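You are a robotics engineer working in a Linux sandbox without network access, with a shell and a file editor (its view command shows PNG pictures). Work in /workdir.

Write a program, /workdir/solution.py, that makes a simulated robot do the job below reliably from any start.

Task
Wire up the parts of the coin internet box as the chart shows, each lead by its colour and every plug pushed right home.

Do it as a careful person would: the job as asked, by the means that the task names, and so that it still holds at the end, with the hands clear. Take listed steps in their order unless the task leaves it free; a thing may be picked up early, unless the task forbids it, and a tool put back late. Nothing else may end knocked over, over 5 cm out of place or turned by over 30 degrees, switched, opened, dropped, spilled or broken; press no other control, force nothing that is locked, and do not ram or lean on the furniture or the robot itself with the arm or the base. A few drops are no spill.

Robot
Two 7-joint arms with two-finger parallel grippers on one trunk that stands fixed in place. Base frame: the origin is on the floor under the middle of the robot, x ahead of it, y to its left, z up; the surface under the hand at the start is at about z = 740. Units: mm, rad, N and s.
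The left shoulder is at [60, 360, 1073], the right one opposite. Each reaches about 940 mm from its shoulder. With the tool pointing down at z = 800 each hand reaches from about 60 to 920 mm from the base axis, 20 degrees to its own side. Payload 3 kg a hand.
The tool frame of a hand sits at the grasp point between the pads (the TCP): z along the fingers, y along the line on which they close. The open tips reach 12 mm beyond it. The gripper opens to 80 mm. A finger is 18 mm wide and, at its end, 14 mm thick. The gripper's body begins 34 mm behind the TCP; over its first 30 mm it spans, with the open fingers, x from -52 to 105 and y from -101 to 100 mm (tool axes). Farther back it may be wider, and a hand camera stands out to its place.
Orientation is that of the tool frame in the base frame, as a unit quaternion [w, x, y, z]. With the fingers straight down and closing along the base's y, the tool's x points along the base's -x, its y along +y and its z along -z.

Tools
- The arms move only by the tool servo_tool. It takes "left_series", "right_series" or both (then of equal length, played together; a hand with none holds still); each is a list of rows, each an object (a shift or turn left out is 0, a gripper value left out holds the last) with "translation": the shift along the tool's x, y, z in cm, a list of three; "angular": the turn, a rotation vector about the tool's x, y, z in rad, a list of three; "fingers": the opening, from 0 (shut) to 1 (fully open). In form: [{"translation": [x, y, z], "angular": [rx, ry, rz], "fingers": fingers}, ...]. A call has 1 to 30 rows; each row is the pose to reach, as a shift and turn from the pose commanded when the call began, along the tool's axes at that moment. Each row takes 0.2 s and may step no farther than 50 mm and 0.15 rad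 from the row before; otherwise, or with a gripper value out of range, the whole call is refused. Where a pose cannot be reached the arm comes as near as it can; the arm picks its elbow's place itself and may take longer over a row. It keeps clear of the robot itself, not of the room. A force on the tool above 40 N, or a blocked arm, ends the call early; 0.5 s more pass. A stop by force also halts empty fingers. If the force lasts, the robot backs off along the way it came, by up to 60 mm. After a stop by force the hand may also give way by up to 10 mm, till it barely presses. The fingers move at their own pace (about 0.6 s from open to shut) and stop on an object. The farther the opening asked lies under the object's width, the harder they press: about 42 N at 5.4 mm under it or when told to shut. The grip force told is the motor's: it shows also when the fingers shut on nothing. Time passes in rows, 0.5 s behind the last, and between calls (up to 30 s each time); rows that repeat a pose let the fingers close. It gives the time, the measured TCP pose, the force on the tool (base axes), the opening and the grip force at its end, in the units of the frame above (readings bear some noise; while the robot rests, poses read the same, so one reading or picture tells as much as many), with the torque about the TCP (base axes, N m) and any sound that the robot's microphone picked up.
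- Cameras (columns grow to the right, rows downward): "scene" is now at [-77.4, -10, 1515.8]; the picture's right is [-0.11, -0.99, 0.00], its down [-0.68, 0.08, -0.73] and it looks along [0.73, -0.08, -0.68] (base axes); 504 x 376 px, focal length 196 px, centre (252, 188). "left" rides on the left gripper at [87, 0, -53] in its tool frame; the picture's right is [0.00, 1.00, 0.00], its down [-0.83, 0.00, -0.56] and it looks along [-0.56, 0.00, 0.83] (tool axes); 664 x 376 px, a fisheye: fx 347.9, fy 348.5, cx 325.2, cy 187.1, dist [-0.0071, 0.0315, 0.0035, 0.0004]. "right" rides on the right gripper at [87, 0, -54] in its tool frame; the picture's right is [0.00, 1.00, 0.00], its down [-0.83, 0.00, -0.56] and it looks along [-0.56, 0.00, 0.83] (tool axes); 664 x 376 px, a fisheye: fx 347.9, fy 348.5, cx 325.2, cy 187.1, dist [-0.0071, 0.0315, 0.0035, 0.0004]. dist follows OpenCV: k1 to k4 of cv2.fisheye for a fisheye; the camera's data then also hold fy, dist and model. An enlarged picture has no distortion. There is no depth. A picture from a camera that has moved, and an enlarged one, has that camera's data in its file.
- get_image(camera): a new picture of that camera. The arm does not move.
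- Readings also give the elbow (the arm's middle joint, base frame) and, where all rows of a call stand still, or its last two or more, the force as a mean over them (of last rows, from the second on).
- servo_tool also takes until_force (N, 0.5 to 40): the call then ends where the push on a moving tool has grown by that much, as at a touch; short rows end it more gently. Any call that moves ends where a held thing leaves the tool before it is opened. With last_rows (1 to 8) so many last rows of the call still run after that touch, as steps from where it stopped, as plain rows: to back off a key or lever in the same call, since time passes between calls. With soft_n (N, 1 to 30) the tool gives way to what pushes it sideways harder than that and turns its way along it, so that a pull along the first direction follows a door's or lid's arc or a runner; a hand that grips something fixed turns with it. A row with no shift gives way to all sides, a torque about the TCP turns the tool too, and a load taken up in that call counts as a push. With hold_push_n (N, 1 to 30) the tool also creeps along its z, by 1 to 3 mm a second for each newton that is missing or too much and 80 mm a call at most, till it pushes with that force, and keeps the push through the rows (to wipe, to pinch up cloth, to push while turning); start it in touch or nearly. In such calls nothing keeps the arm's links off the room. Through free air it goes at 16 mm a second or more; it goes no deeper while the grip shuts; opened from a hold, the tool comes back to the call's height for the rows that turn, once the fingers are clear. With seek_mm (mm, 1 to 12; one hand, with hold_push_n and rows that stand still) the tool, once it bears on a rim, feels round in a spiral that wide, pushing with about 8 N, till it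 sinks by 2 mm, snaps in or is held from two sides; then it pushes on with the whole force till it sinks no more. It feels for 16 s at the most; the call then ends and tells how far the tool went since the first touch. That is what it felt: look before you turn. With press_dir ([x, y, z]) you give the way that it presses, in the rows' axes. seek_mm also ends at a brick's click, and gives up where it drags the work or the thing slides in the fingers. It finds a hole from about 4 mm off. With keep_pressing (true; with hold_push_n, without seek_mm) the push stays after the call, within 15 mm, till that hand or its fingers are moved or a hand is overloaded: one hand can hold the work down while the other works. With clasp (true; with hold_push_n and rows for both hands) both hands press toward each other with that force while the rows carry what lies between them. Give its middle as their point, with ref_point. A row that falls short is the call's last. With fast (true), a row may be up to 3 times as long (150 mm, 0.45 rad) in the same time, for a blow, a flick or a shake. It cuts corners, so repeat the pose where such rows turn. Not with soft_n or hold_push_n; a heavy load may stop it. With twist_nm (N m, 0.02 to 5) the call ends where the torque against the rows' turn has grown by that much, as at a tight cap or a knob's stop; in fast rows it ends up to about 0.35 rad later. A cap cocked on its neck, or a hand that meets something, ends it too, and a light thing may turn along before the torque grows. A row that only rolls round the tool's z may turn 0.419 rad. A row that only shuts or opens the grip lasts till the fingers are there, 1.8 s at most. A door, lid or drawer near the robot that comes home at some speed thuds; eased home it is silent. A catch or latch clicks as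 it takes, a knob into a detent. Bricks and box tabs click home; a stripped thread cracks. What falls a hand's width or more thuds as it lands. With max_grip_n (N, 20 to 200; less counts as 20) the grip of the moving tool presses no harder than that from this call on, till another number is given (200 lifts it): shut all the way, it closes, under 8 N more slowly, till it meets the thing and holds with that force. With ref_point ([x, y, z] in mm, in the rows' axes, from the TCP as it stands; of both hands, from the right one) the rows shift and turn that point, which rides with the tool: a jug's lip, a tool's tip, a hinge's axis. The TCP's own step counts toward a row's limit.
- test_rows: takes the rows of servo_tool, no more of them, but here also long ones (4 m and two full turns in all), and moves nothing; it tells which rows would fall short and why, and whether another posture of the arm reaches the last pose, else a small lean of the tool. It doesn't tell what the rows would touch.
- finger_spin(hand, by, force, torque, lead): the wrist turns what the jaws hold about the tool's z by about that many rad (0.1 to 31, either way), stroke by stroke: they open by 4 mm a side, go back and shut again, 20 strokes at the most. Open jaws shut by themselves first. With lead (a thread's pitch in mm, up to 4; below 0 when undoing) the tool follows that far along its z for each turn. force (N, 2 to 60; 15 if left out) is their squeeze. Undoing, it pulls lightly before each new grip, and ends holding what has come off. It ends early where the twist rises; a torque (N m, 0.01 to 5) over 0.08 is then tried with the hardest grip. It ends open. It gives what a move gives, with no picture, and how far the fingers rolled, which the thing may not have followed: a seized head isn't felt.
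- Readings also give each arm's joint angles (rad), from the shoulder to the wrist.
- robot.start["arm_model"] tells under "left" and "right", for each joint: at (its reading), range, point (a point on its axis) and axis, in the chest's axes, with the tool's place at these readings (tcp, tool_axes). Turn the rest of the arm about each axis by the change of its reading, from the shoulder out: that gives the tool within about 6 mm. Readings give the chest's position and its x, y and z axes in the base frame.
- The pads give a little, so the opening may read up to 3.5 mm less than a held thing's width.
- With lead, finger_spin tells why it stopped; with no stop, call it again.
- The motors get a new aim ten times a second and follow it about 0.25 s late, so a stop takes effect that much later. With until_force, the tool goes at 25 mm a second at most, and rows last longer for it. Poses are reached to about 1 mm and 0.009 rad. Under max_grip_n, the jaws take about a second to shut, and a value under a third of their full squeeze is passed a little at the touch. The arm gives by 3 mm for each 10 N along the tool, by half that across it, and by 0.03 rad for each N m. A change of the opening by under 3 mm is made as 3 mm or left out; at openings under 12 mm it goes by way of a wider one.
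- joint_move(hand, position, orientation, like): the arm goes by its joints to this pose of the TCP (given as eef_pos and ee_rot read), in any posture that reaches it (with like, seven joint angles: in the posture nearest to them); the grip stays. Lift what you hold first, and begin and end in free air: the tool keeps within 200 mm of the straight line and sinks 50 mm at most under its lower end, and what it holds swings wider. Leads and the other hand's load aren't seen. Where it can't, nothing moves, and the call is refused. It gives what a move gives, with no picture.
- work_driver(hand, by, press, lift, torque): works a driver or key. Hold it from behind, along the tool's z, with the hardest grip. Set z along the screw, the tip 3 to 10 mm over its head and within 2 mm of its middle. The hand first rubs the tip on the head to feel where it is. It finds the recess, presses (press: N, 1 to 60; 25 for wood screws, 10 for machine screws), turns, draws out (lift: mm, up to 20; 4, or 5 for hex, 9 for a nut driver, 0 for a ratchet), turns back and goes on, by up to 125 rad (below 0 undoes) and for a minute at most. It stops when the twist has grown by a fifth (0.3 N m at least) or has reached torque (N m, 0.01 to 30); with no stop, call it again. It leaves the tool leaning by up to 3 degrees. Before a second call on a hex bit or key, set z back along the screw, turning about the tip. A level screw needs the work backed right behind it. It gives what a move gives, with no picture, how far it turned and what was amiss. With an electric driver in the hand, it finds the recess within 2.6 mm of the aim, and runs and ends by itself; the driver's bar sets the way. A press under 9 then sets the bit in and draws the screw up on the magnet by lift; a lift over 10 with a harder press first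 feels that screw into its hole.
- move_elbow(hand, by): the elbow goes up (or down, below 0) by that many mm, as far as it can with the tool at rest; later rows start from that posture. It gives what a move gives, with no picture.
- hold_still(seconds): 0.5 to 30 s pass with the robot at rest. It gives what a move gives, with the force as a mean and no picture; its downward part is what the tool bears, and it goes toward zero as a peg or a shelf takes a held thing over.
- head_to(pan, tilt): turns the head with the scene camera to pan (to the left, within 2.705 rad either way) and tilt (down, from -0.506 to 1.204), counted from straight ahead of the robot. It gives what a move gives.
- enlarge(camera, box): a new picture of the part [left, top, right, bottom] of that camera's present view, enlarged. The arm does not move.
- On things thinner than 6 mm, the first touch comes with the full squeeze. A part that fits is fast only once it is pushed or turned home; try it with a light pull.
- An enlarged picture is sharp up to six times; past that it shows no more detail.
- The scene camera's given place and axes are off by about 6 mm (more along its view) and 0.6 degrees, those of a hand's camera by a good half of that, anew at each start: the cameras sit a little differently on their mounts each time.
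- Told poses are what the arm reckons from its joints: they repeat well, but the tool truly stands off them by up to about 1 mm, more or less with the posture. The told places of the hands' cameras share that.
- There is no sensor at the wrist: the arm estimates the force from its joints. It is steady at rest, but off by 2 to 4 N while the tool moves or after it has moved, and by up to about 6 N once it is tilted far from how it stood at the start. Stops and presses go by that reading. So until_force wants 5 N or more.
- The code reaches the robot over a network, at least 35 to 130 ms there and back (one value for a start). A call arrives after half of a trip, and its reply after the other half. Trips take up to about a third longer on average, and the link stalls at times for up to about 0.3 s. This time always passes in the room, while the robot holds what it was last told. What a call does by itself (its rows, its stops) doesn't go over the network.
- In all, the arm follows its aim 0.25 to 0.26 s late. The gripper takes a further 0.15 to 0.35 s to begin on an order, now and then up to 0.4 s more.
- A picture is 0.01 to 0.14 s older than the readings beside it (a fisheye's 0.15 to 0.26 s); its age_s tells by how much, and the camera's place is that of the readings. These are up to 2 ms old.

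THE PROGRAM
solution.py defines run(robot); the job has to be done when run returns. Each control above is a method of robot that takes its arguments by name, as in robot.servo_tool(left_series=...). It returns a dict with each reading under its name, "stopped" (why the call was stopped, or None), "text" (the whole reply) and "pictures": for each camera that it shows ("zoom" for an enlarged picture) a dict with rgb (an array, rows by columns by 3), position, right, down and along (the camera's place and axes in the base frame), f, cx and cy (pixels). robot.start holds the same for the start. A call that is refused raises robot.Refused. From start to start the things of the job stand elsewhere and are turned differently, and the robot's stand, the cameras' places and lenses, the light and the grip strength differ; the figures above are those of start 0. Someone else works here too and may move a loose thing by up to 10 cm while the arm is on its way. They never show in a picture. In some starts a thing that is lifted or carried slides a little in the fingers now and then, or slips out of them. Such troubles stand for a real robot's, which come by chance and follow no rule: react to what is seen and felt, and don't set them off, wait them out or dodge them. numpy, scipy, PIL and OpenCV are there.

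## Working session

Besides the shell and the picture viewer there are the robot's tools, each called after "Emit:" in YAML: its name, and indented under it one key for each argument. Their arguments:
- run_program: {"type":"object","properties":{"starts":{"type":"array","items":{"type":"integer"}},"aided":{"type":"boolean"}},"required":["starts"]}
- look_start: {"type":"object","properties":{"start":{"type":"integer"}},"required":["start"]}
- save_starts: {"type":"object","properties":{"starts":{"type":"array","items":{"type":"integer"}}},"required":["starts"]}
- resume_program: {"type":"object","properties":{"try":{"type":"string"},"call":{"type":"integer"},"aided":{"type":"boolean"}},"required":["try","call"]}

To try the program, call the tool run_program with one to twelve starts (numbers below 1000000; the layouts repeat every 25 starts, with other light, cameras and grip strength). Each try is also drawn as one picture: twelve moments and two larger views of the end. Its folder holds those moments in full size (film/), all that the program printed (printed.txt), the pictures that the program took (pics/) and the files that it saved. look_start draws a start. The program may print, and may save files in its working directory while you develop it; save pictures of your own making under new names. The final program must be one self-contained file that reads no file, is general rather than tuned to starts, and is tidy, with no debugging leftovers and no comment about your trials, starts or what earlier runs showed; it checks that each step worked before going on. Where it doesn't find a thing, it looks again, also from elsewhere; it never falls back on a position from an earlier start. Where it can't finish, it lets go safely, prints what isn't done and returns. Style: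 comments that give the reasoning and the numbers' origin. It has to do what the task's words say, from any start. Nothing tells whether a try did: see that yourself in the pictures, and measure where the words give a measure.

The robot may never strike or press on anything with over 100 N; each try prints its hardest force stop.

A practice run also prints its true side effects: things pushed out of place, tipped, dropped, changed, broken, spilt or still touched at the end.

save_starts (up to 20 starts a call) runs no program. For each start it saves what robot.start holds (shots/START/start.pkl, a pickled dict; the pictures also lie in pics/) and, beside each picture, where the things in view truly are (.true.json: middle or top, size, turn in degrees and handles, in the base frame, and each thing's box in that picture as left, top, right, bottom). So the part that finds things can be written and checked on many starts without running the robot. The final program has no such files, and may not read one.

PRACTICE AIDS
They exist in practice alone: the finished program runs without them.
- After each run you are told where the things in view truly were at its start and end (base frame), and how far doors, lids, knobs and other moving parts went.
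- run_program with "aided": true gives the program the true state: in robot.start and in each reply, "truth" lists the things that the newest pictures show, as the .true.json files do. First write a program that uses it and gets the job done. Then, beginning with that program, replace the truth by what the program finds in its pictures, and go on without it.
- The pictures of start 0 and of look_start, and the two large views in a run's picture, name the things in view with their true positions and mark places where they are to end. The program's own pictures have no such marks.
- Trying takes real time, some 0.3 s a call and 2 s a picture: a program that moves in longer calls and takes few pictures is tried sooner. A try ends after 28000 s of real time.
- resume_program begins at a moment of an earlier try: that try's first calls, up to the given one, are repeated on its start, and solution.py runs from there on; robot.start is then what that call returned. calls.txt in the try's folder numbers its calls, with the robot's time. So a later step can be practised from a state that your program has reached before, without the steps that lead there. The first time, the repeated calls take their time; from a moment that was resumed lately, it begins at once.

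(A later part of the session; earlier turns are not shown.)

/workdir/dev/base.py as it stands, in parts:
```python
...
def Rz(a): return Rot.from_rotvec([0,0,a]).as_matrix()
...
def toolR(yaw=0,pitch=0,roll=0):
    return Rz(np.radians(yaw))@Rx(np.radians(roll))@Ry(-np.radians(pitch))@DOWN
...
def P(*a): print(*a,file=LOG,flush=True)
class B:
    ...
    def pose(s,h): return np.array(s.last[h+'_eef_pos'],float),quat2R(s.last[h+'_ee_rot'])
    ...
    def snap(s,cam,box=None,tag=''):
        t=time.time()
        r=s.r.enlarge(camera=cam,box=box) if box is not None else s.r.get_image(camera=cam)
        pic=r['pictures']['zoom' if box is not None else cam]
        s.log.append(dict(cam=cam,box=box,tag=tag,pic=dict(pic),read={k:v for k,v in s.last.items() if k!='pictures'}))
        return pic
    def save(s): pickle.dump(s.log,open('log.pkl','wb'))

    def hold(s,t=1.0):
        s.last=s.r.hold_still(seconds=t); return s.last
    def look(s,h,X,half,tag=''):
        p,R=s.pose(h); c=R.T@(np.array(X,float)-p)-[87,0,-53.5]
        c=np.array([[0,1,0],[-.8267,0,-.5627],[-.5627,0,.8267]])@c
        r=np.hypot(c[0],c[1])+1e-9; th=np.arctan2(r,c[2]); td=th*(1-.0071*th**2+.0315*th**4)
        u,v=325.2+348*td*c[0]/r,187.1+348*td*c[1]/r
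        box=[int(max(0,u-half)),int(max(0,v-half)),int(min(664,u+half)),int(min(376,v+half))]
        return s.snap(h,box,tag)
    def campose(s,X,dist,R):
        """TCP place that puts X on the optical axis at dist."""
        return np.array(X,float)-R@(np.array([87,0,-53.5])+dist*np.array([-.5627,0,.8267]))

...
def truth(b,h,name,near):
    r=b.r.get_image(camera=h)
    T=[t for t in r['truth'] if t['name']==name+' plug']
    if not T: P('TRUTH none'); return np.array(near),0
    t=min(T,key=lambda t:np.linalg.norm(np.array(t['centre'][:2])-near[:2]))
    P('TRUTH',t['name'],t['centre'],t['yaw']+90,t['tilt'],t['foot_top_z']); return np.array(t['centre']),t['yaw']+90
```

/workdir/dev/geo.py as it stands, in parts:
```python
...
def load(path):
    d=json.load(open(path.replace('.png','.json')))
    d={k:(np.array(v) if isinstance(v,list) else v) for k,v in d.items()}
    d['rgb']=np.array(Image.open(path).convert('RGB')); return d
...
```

View /workdir/dev/t.png

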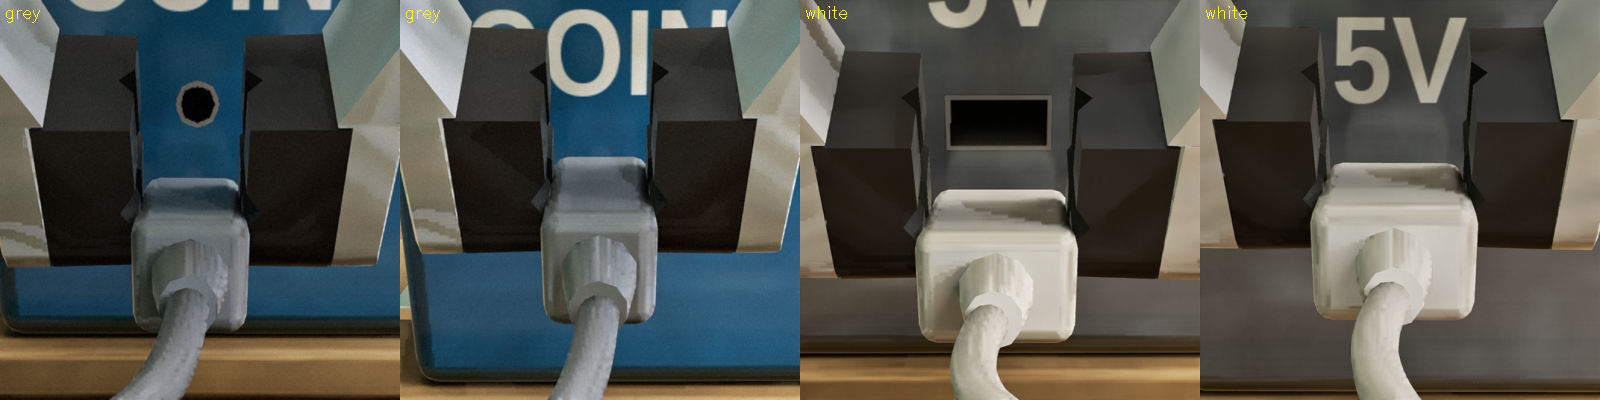

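```bash
cd /workdir
cat > dev/starts.py <<'E'
import pickle
print('STARTS=',{int(round(pickle.load(open(f'shots/{s}/start.pkl','rb'))['left_eef_pos'][0]*10)):s for s in range(25)})
E
cat dev/base.py > solution.py; python3 dev/starts.py >> solution.py; cat >> solution.py <<'E'
def path(b,h,keys,f=None,step=25):
    rows=[];p0,R0=b.cmd[h];cur=b.key[h]
    for k in keys:
        k=np.array(k,float);n=int(max(1,np.ceil(np.linalg.norm(k[:3]-cur[:3])/step),np.ceil(np.hypot(*(k[3:]-cur[3:]))/7.5)))
        for i in range(1,n+1):
            q=cur+(k-cur)*i/n;R=toolR(q[3],q[4])
            rows.append((q[:3],R))
        cur=k
    for i in range(0,len(rows),20):
        p0,R0=b.cmd[h]
        rr=[dict(translation=list(R0.T@(p-p0)/10),angular=list(Rot.from_matrix(R0.T@R).as_rotvec()),**({} if f is None else {'fingers':f})) for p,R in rows[i:i+20]]
        b.last=b.r.servo_tool(**{h+'_series':rr}); b.cmd[h]=rows[i:i+20][-1]
        P('path',np.round(cur),np.round(b.pose(h)[0]-b.cmd[h][0],1),b.last['stopped'],b.last[h+'_contact_force'],b.last[h+'_opening'],b.last[h+'_joint angles'],b.last.get('heard'))
    b.key[h]=cur
def key(x,y,e,yaw,pitch,flip=False):
    R=toolR(yaw,pitch); low=R@[9*np.sign(pitch),0,12]
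    return np.array([x-low[0],y-low[1],740+e-low[2],yaw,pitch])
UP=np.array([0,0,1.,0,0])
def top(b,h,name,x,y):
    R=toolR(0,-20); p=b.campose([x,y,746],380,R); path(b,h,[b.key[h]+120*UP,[*p,0,-20]],step=45); b.hold(.5); b.look(h,[x,y,746],188,name); return truth(b,h,name,[x,y,0])
def reloc(b,h,name,c,head,legs,flip=0):
    side=90 if 0<head%360<180 else -90; yaw=(head-side+180)%360-180
    def K(x,y,hd,e):
        d=Rz(np.radians(yaw+hd-head))@[-3.5,0,0]
        return key(x+d[0],y+d[1],e,yaw+hd-head+flip,-35 if flip else 25)
    k=K(c[0],c[1],head,8.5)
    path(b,h,[[k[0]-40,k[1],950,k[3],k[4]]],f=.8,step=45); path(b,h,[k+[-40,0,60,0,0]]); b.hold(.5); b.look(h,c,150,'hover')
    path(b,h,[k+20*UP]); path(b,h,[k],step=5)
    b.last=b.r.servo_tool(**{h+'_series':[{'fingers':0}]},max_grip_n=20); P('grip',b.last[h+'_opening'])
    path(b,h,[k+15*UP]+[K(x,y,hd,e) for x,y,hd,e in legs])
    b.last=b.r.servo_tool(**{h+'_series':[{'fingers':.6}]},max_grip_n=200)
    return top(b,h,name,*legs[-1][:2])
def run(robot):
    b=B(robot); b.key={h:np.r_[b.pose(h)[0],0,0] for h in ('left','right')}
    s=STARTS[int(round(robot.start['left_eef_pos'][0]*10))]
    if s in (0,2,8,4): path(b,'left',[[500,420,1030,0,0]],step=45)
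    else: path(b,'right',[[520,-450,1030,0,0]],step=45)
    if s==0:
        reloc(b,'right','white',[749,-120,746],99,[(650,-130,60,30),(655,-130,45,9)])
        reloc(b,'right','red',[713,-539,746],-98,[(620,-520,-70,20),(670,-540,-50,9)])
    if s==2:
        reloc(b,'right','red',[778,-204,746],85,[(720,-204,85,25),(620,-230,60,20),(670,-200,45,9)],flip=180)
    if s==8:
        reloc(b,'right','red',[749,-90,746],93,[(620,-110,60,40),(680,-80,30,9)])
        reloc(b,'right','red',[766,-401,746],-87,[(610,-380,-60,12),(680,-420,-45,9)],flip=180)
    if s==3:
        reloc(b,'left','grey',[743,111,746],-88,[(660,111,-60,25),(670,111,-50,9)])
        r=robot.test_rows(left_series=[{'translation':[0,0,0],'angular':[0,0,-1.5]},{'translation':[0,0,0],'angular':[0,0,-3.0]},{'translation':[-40,0,0]}]); P(r)
        r=robot.test_rows(left_series=[{'translation':[0,0,0],'angular':[0,0,-0.5]}]); P(r)
    if s==24:
        h='left'; top(b,h,'blue',600,40); b.save()
        k=key(681,287,4.5,66,25); k[:2]=[658+0.5,292-6]; k[3]=81-28
        path(b,h,[k+80*UP],f=.5,step=45); path(b,h,[k]); b.last=b.r.servo_tool(**{h+'_series':[{'fingers':0}]}); P('grip',b.last[h+'_opening'])
        path(b,h,[k+40*UP]); b.hold(.5); b.look(h,b.pose(h)[0]+[0,0,-13],56,'oblique'); truth(b,h,'blue',[658,292,0])
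    if s==4:
        h='right'; c=np.array([602,-523,746.]); hd=-90
        for i in range(2):
            k0=key(c[0]+3.5,c[1],8.5,hd+90,-35); k0[:2]=k0[:2]
            path(b,h,[k0+80*UP],f=.8,step=45); path(b,h,[k0]); b.last=b.r.servo_tool(**{h+'_series':[{'fingers':0}]},max_grip_n=20); P('grip',b.last[h+'_opening'])
            rel=toolR(k0[3],k0[4]).T@(c-k0[:3]); ks=[]
            for pt,z in ((-35,760),(-15,760),(5,760),(27,750)): ks.append([*(np.array([c[0]+10,c[1],z])-toolR(k0[3],pt)@rel),k0[3],pt])
            path(b,h,ks); b.hold(.5); b.look(h,c,100,'rolled'); b.last=b.r.servo_tool(**{h+'_series':[{'fingers':.8}]},max_grip_n=200)
            path(b,h,[b.key[h]+60*UP]); b.hold(.5); b.look(h,c,100,'let go'); c,hd=truth(b,h,'yellow',c); hd-=360 if hd>180 else 0
    b.save()
E
```

```text
(no output)
```

Emit:
run_program:
  starts: [0,2,8,3,24,4]
  aided: true

```text
start 0: the program ran to its end; ended at 43 s after 27 calls; force stops 0; side effects: none; picture: runs/012_start0/film.png
truly, at the start (base frame, mm): blue lead middle [683.0, 119.0, 743.0]; blue plug middle [681.0, 287.0, 746.0], turned 1.0 degrees; blue plug middle [685.0, -48.0, 746.0], turned -179.0 degrees; yellow lead middle [625.0, -140.0, 742.0]; yellow plug middle [634.0, 157.0, 746.0], turned -2.0 degrees; yellow plug middle [615.0, -438.0, 746.0], turned 178.0 degrees; white lead middle [761.0, -274.0, 743.0]; white plug middle [749.0, -120.0, 746.0], turned 9.0 degrees; white plug middle [766.0, -429.0, 746.0], turned -177.0 degrees; red lead middle [734.0, -385.0, 743.0]; red plug middle [752.0, -230.0, 746.0], turned -6.0 degrees; red plug middle [713.0, -539.0, 746.0], turned 172.0 degrees; grey lead middle [738.0, 184.0, 746.0]; grey plug middle [748.0, 28.0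, 746.0], turned 180.0 degrees
truly, at the end (base frame, mm): blue lead middle [683.0, 119.0, 743.0]; blue plug middle [681.0, 287.0, 746.0], turned 1.0 degrees; blue plug middle [685.0, -48.0, 746.0], turned -179.0 degrees; yellow lead middle [625.0, -140.0, 742.0]; yellow plug middle [634.0, 157.0, 746.0], turned -2.0 degrees; yellow plug middle [611.0, -437.0, 746.0], turned 173.0 degrees; white lead middle [652.0, -276.0, 744.0]; white plug middle [654.0, -126.0, 746.0], turned -17.0 degrees; white plug middle [726.0, -401.0, 747.0], turned -127.0 degrees; red lead middle [664.0, -395.0, 743.0]; red plug middle [685.0, -243.0, 746.0], turned -7.0 degrees; red plug middle [670.0, -546.0, 746.0], turned -163.0 degrees; grey lead middle [738.0, 184.0, 746.0]; grey plug middle [748.0, 28.0, 746.0], turned 180.0 degrees

start 2: the program ran to its end; ended at 26 s after 16 calls; force stops 0; side effects: none; picture: runs/012_start2/film.png
truly, at the start (base frame, mm): blue lead middle [685.0, 176.0, 743.0]; blue plug middle [706.0, 342.0, 746.0], turned -7.0 degrees; blue plug middle [665.0, 10.0, 746.0], turned 173.0 degrees; yellow lead middle [636.0, -111.0, 742.0]; yellow plug middle [634.0, 187.0, 746.0], turned 0.0 degrees; yellow plug middle [638.0, -408.0, 746.0], turned -180.0 degrees; white lead middle [718.0, -240.0, 743.0]; white plug middle [666.0, -93.0, 746.0], turned 18.0 degrees; white plug middle [772.0, -386.0, 747.0], turned -160.0 degrees; red lead middle [761.0, -358.0, 743.0]; red plug middle [778.0, -204.0, 746.0], turned -5.0 degrees; red plug middle [747.0, -513.0, 746.0], turned 176.0 degrees; grey lead middle [723.0, 208.0, 746.0]; grey plug middle [708.0, 55.0, 746.0], turned 175.0 degrees
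truly, at the end (base frame, mm): blue lead middle [685.0, 176.0, 743.0]; blue plug middle [706.0, 342.0, 746.0], turned -7.0 degrees; blue plug middle [665.0, 10.0, 746.0], turned 173.0 degrees; yellow lead middle [635.0, -111.0, 742.0]; yellow plug middle [634.0, 187.0, 746.0], turned 0.0 degrees; yellow plug middle [638.0, -408.0, 746.0], turned -178.0 degrees; white lead middle [650.0, -248.0, 744.0]; white plug middle [664.0, -96.0, 746.0], turned -17.0 degrees; white plug middle [700.0, -387.0, 747.0], turned -142.0 degrees; red lead middle [672.0, -340.0, 743.0]; red plug middle [670.0, -192.0, 746.0], turned -26.0 degrees; red plug middle [734.0, -480.0, 746.0], turned -152.0 degrees; grey lead middle [723.0, 208.0, 746.0]; grey plug middle [708.0, 55.0, 746.0], turned 175.0 degrees; wiring chart middle [1037.0, -148.0, 908.0], turned -78.0 degrees

start 8: the program ran to its end; ended at 46 s after 29 calls; force stops 0; side effects: none; picture: runs/012_start8/film.png
truly, at the start (base frame, mm): blue lead middle [656.0, 199.0, 743.0]; blue plug middle [666.0, 366.0, 746.0], turned -3.0 degrees; blue plug middle [645.0, 31.0, 746.0], turned 177.0 degrees; yellow lead middle [599.0, -88.0, 742.0]; yellow plug middle [601.0, 209.0, 746.0], turned 0.0 degrees; yellow plug middle [597.0, -386.0, 746.0], turned 180.0 degrees; white lead middle [713.0, -203.0, 743.0]; white plug middle [707.0, -47.0, 746.0], turned 2.0 degrees; white plug middle [719.0, -358.0, 746.0], turned -178.0 degrees; red lead middle [758.0, -246.0, 743.0]; red plug middle [749.0, -90.0, 746.0], turned 3.0 degrees; red plug middle [766.0, -401.0, 746.0], turned -177.0 degrees; grey lead middle [744.0, 213.0, 745.0]; grey plug middle [740.0, 50.0, 746.0], turned -178.0 degrees
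truly, at the end (base frame, mm): blue lead middle [656.0, 199.0, 743.0]; blue plug middle [666.0, 366.0, 746.0], turned -3.0 degrees; blue plug middle [645.0, 31.0, 746.0], turned 177.0 degrees; yellow lead middle [599.0, -88.0, 742.0]; yellow plug middle [601.0, 209.0, 746.0], turned 0.0 degrees; yellow plug middle [596.0, -386.0, 746.0], turned 180.0 degrees; white lead middle [715.0, -200.0, 743.0]; white plug middle [714.0, -44.0, 746.0], turned -1.0 degrees; white plug middle [718.0, -356.0, 746.0], turned -178.0 degrees; red lead middle [664.0, -218.0, 744.0]; red plug middle [679.0, -75.0, 746.0], turned -34.0 degrees; red plug middle [738.0, -345.0, 747.0], turned -140.0 degrees; grey lead middle [744.0, 213.0, 745.0]; grey plug middle [740.0, 50.0, 746.0], turned -178.0 degrees

start 3: the program ran to its end; ended at 21 s after 16 calls; force stops 0; side effects: none; picture: runs/012_start3/film.png
truly, at the start (base frame, mm): blue lead middle [657.0, 154.0, 743.0]; blue plug middle [637.0, 321.0, 746.0], turned 7.0 degrees; blue plug middle [676.0, -12.0, 746.0], turned -173.0 degrees; yellow lead middle [628.0, -108.0, 742.0]; yellow plug middle [648.0, 188.0, 746.0], turned -4.0 degrees; yellow plug middle [608.0, -405.0, 746.0], turned 176.0 degrees; white lead middle [719.0, -158.0, 743.0]; white plug middle [724.0, -3.0, 746.0], turned -3.0 degrees; white plug middle [713.0, -313.0, 746.0], turned 176.0 degrees; red lead middle [691.0, -276.0, 743.0]; red plug middle [647.0, -127.0, 746.0], turned 17.0 degrees; red plug middle [742.0, -423.0, 746.0], turned -160.0 degrees; grey lead middle [727.0, 256.0, 746.0]; grey plug middle [743.0, 111.0, 746.0], turned -178.0 degrees
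truly, at the end (base frame, mm): blue lead middle [657.0, 154.0, 743.0]; blue plug middle [637.0, 321.0, 746.0], turned 7.0 degrees; blue plug middle [676.0, -12.0, 746.0], turned -173.0 degrees; yellow lead middle [628.0, -108.0, 742.0]; yellow plug middle [648.0, 188.0, 746.0], turned -4.0 degrees; yellow plug middle [608.0, -405.0, 746.0], turned 176.0 degrees; white lead middle [719.0, -158.0, 743.0]; white plug middle [724.0, -3.0, 746.0], turned -3.0 degrees; white plug middle [713.0, -313.0, 746.0], turned 176.0 degrees; red lead middle [691.0, -276.0, 743.0]; red plug middle [647.0, -127.0, 746.0], turned 17.0 degrees; red plug middle [742.0, -423.0, 746.0], turned -160.0 degrees; grey lead middle [705.0, 261.0, 746.0]; grey plug middle [674.0, 113.0, 746.0], turned 174.0 degrees

start 24: the program ran to its end; ended at 12 s after 12 calls; force stops 0; side effects: piso blue lead a is still touched; picture: runs/012_start24/film.png
truly, at the start (base frame, mm): blue lead middle [623.0, 129.0, 746.0]; blue plug middle [658.0, 292.0, 746.0], turned -9.0 degrees; blue plug middle [551.0, -15.0, 727.0], turned 134.0 degrees; yellow lead middle [617.0, -210.0, 742.0]; yellow plug middle [596.0, 86.0, 746.0], turned 3.0 degrees; yellow plug middle [637.0, -507.0, 746.0], turned -176.0 degrees; white lead middle [720.0, -232.0, 743.0]; white plug middle [714.0, -76.0, 746.0], turned 2.0 degrees; white plug middle [726.0, -387.0, 746.0], turned -178.0 degrees; red lead middle [700.0, -346.0, 743.0]; red plug middle [669.0, -194.0, 746.0], turned 11.0 degrees; red plug middle [731.0, -499.0, 746.0], turned -169.0 degrees; grey lead middle [736.0, 196.0, 746.0]; grey plug middle [749.0, 46.0, 746.0], turned 175.0 degrees
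truly, at the end (base frame, mm): blue lead middle [612.0, 136.0, 764.0]; blue plug middle [662.0, 291.0, 787.0], turned -38.0 degrees; blue plug middle [553.0, -12.0, 727.0], turned 134.0 degrees; yellow lead middle [616.0, -210.0, 742.0]; yellow plug middle [593.0, 86.0, 748.0], turned 3.0 degrees; yellow plug middle [637.0, -507.0, 746.0], turned -176.0 degrees; white lead middle [720.0, -232.0, 743.0]; white plug middle [714.0, -76.0, 746.0], turned 2.0 degrees; white plug middle [726.0, -387.0, 746.0], turned -178.0 degrees; red lead middle [700.0, -346.0, 743.0]; red plug middle [669.0, -194.0, 746.0], turned 11.0 degrees; red plug middle [731.0, -499.0, 746.0], turned -169.0 degrees; grey lead middle [736.0, 196.0, 746.0]; grey plug middle [749.0, 46.0, 746.0], turned 175.0 degrees

start 4: the program ran to its end; ended at 31 s after 23 calls; force stops 0; side effects: none; picture: runs/012_start4/film.png
truly, at the start (base frame, mm): blue lead middle [769.0, 56.0, 743.0]; blue plug middle [766.0, 224.0, 746.0], turned 1.0 degrees; blue plug middle [771.0, -111.0, 746.0], turned -179.0 degrees; yellow lead middle [601.0, -225.0, 742.0]; yellow plug middle [600.0, 72.0, 746.0], turned 0.0 degrees; yellow plug middle [602.0, -523.0, 746.0], turned -180.0 degrees; white lead middle [722.0, -354.0, 743.0]; white plug middle [682.0, -203.0, 746.0], turned 14.0 degrees; white plug middle [762.0, -504.0, 746.0], turned -166.0 degrees; red lead middle [644.0, -446.0, 743.0]; red plug middle [651.0, -290.0, 746.0], turned -3.0 degrees; red plug middle [637.0, -601.0, 746.0], turned 177.0 degrees; grey lead middle [737.0, 53.0, 746.0]; grey plug middle [712.0, -109.0, 746.0], turned -178.0 degrees
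truly, at the end (base frame, mm): blue lead middle [769.0, 56.0, 743.0]; blue plug middle [766.0, 224.0, 746.0], turned 1.0 degrees; blue plug middle [771.0, -111.0, 746.0], turned -179.0 degrees; yellow lead middle [609.0, -230.0, 743.0]; yellow plug middle [601.0, 68.0, 746.0], turned -1.0 degrees; yellow plug middle [630.0, -527.0, 748.0], turned -175.0 degrees; white lead middle [722.0, -354.0, 743.0]; white plug middle [682.0, -203.0, 746.0], turned 14.0 degrees; white plug middle [762.0, -504.0, 746.0], turned -166.0 degrees; red lead middle [644.0, -446.0, 743.0]; red plug middle [651.0, -290.0, 746.0], turned -3.0 degrees; red plug middle [637.0, -601.0, 746.0], turned 177.0 degrees; grey lead middle [737.0, 53.0, 746.0]; grey plug middle [712.0, -109.0, 746.0], turned -178.0 degrees
```

```bash
cd /workdir && ls dev runs && cat dev/base.py
```

```text
dev:
base.py
geo.py
h_a.png
h_b.png
h_c.png
h_d.png
h_e.png
m_a.png
m_b.png
m_c.png
mont.py
show.py
starts.py
t.png
t.py
t2.png
tr.py

runs:
002_start1
004_start0
005_start0
006_start0
007_start0
008_start0
009_start0
010_start0
011_start0
011_start7
012_start0
012_start2
012_start24
012_start3
012_start4
012_start8
import numpy as np, cv2, pickle, time
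from scipy.spatial.transform import Rotation as Rot
def quat2R(q): return Rot.from_quat([q[1],q[2],q[3],q[0]]).as_matrix()
def R2quat(R):
    q=Rot.from_matrix(R).as_quat(); return [q[3],q[0],q[1],q[2]]
def Rz(a): return Rot.from_rotvec([0,0,a]).as_matrix()
def Ry(a): return Rot.from_rotvec([0,a,0]).as_matrix()
def Rx(a): return Rot.from_rotvec([a,0,0]).as_matrix()
DOWN=np.diag([-1.,1,-1])
def toolR(yaw=0,pitch=0,roll=0):
    return Rz(np.radians(yaw))@Rx(np.radians(roll))@Ry(-np.radians(pitch))@DOWN
LOG=open('log.txt','w')
def P(*a): print(*a,file=LOG,flush=True)
class B:
    def __init__(s,robot):
        s.r=robot; s.last=robot.start; s.log=[]
        s.cmd={h:s.pose(h) for h in('left','right')}
    def pose(s,h): return np.array(s.last[h+'_eef_pos'],float),quat2R(s.last[h+'_ee_rot'])
    def rows(s,h,p,R,n,f=None):
        p0,R0=s.cmd[h]; d=R0.T@(np.array(p,float)-p0); w=Rot.from_matrix(R0.T@R).as_rotvec()
        out=[]
        for i in range(1,n+1):
            r={'translation':list(d*i/n/10),'angular':list(w*i/n)}
            if f is not None: r['fingers']=f
            out.append(r)
        return out
    def move(s,h,p,R,f=None,step=40,**k):
        p0,R0=s.cmd[h]
        n=int(max(1,np.ceil(np.linalg.norm(np.array(p)-p0)/step),np.ceil(Rot.from_matrix(R0.T@R).magnitude()/0.13)))
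        t=time.time()
        s.last=s.r.servo_tool(**{h+'_series':s.rows(h,p,R,n,f)},**k)
        s.cmd[h]=(np.array(p,float),R)
        pp,RR=s.pose(h)
        P('move',h,np.round(p,1),'err',np.round(pp-p,1),round(Rot.from_matrix(RR.T@R).magnitude(),4),s.last['stopped'],s.last[h+'_contact_force'],s.last[h+'_opening'],s.last[h+'_gripper_force'],s.last[h+'_ft_torque'],{k:v for k,v in s.last.items() if k not in s.r.start and k!='truth' and 'joints allow' not in k},round(time.time()-t,2))
        if s.last["stopped"]: s.cmd[h]=(pp,RR)
        return s.last
    def snap(s,cam,box=None,tag=''):
        t=time.time()
        r=s.r.enlarge(camera=cam,box=box) if box is not None else s.r.get_image(camera=cam)
        pic=r['pictures']['zoom' if box is not None else cam]
        s.log.append(dict(cam=cam,box=box,tag=tag,pic=dict(pic),read={k:v for k,v in s.last.items() if k!='pictures'}))
        return pic
    def save(s): pickle.dump(s.log,open('log.pkl','wb'))

    def hold(s,t=1.0):
        s.last=s.r.hold_still(seconds=t); return s.last
    def look(s,h,X,half,tag=''):
        p,R=s.pose(h); c=R.T@(np.array(X,float)-p)-[87,0,-53.5]
        c=np.array([[0,1,0],[-.8267,0,-.5627],[-.5627,0,.8267]])@c
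        r=np.hypot(c[0],c[1])+1e-9; th=np.arctan2(r,c[2]); td=th*(1-.0071*th**2+.0315*th**4)
        u,v=325.2+348*td*c[0]/r,187.1+348*td*c[1]/r
        box=[int(max(0,u-half)),int(max(0,v-half)),int(min(664,u+half)),int(min(376,v+half))]
        return s.snap(h,box,tag)
    def campose(s,X,dist,R):
        """TCP place that puts X on the optical axis at dist."""
        return np.array(X,float)-R@(np.array([87,0,-53.5])+dist*np.array([-.5627,0,.8267]))

    def plugs(s,name):
        r=s.r.get_image(camera='scene')
        return [(np.array(t['centre']),t['yaw']+90,t['tilt']) for t in r['truth'] if t['name']==name+' plug']
def truth(b,h,name,near):
    r=b.r.get_image(camera=h)
    T=[t for t in r['truth'] if t['name']==name+' plug']
    if not T: P('TRUTH none'); return np.array(near),0
    t=min(T,key=lambda t:np.linalg.norm(np.array(t['centre'][:2])-near[:2]))
    P('TRUTH',t['name'],t['centre'],t['yaw']+90,t['tilt'],t['foot_top_z']); return np.array(t['centre']),t['yaw']+90
```

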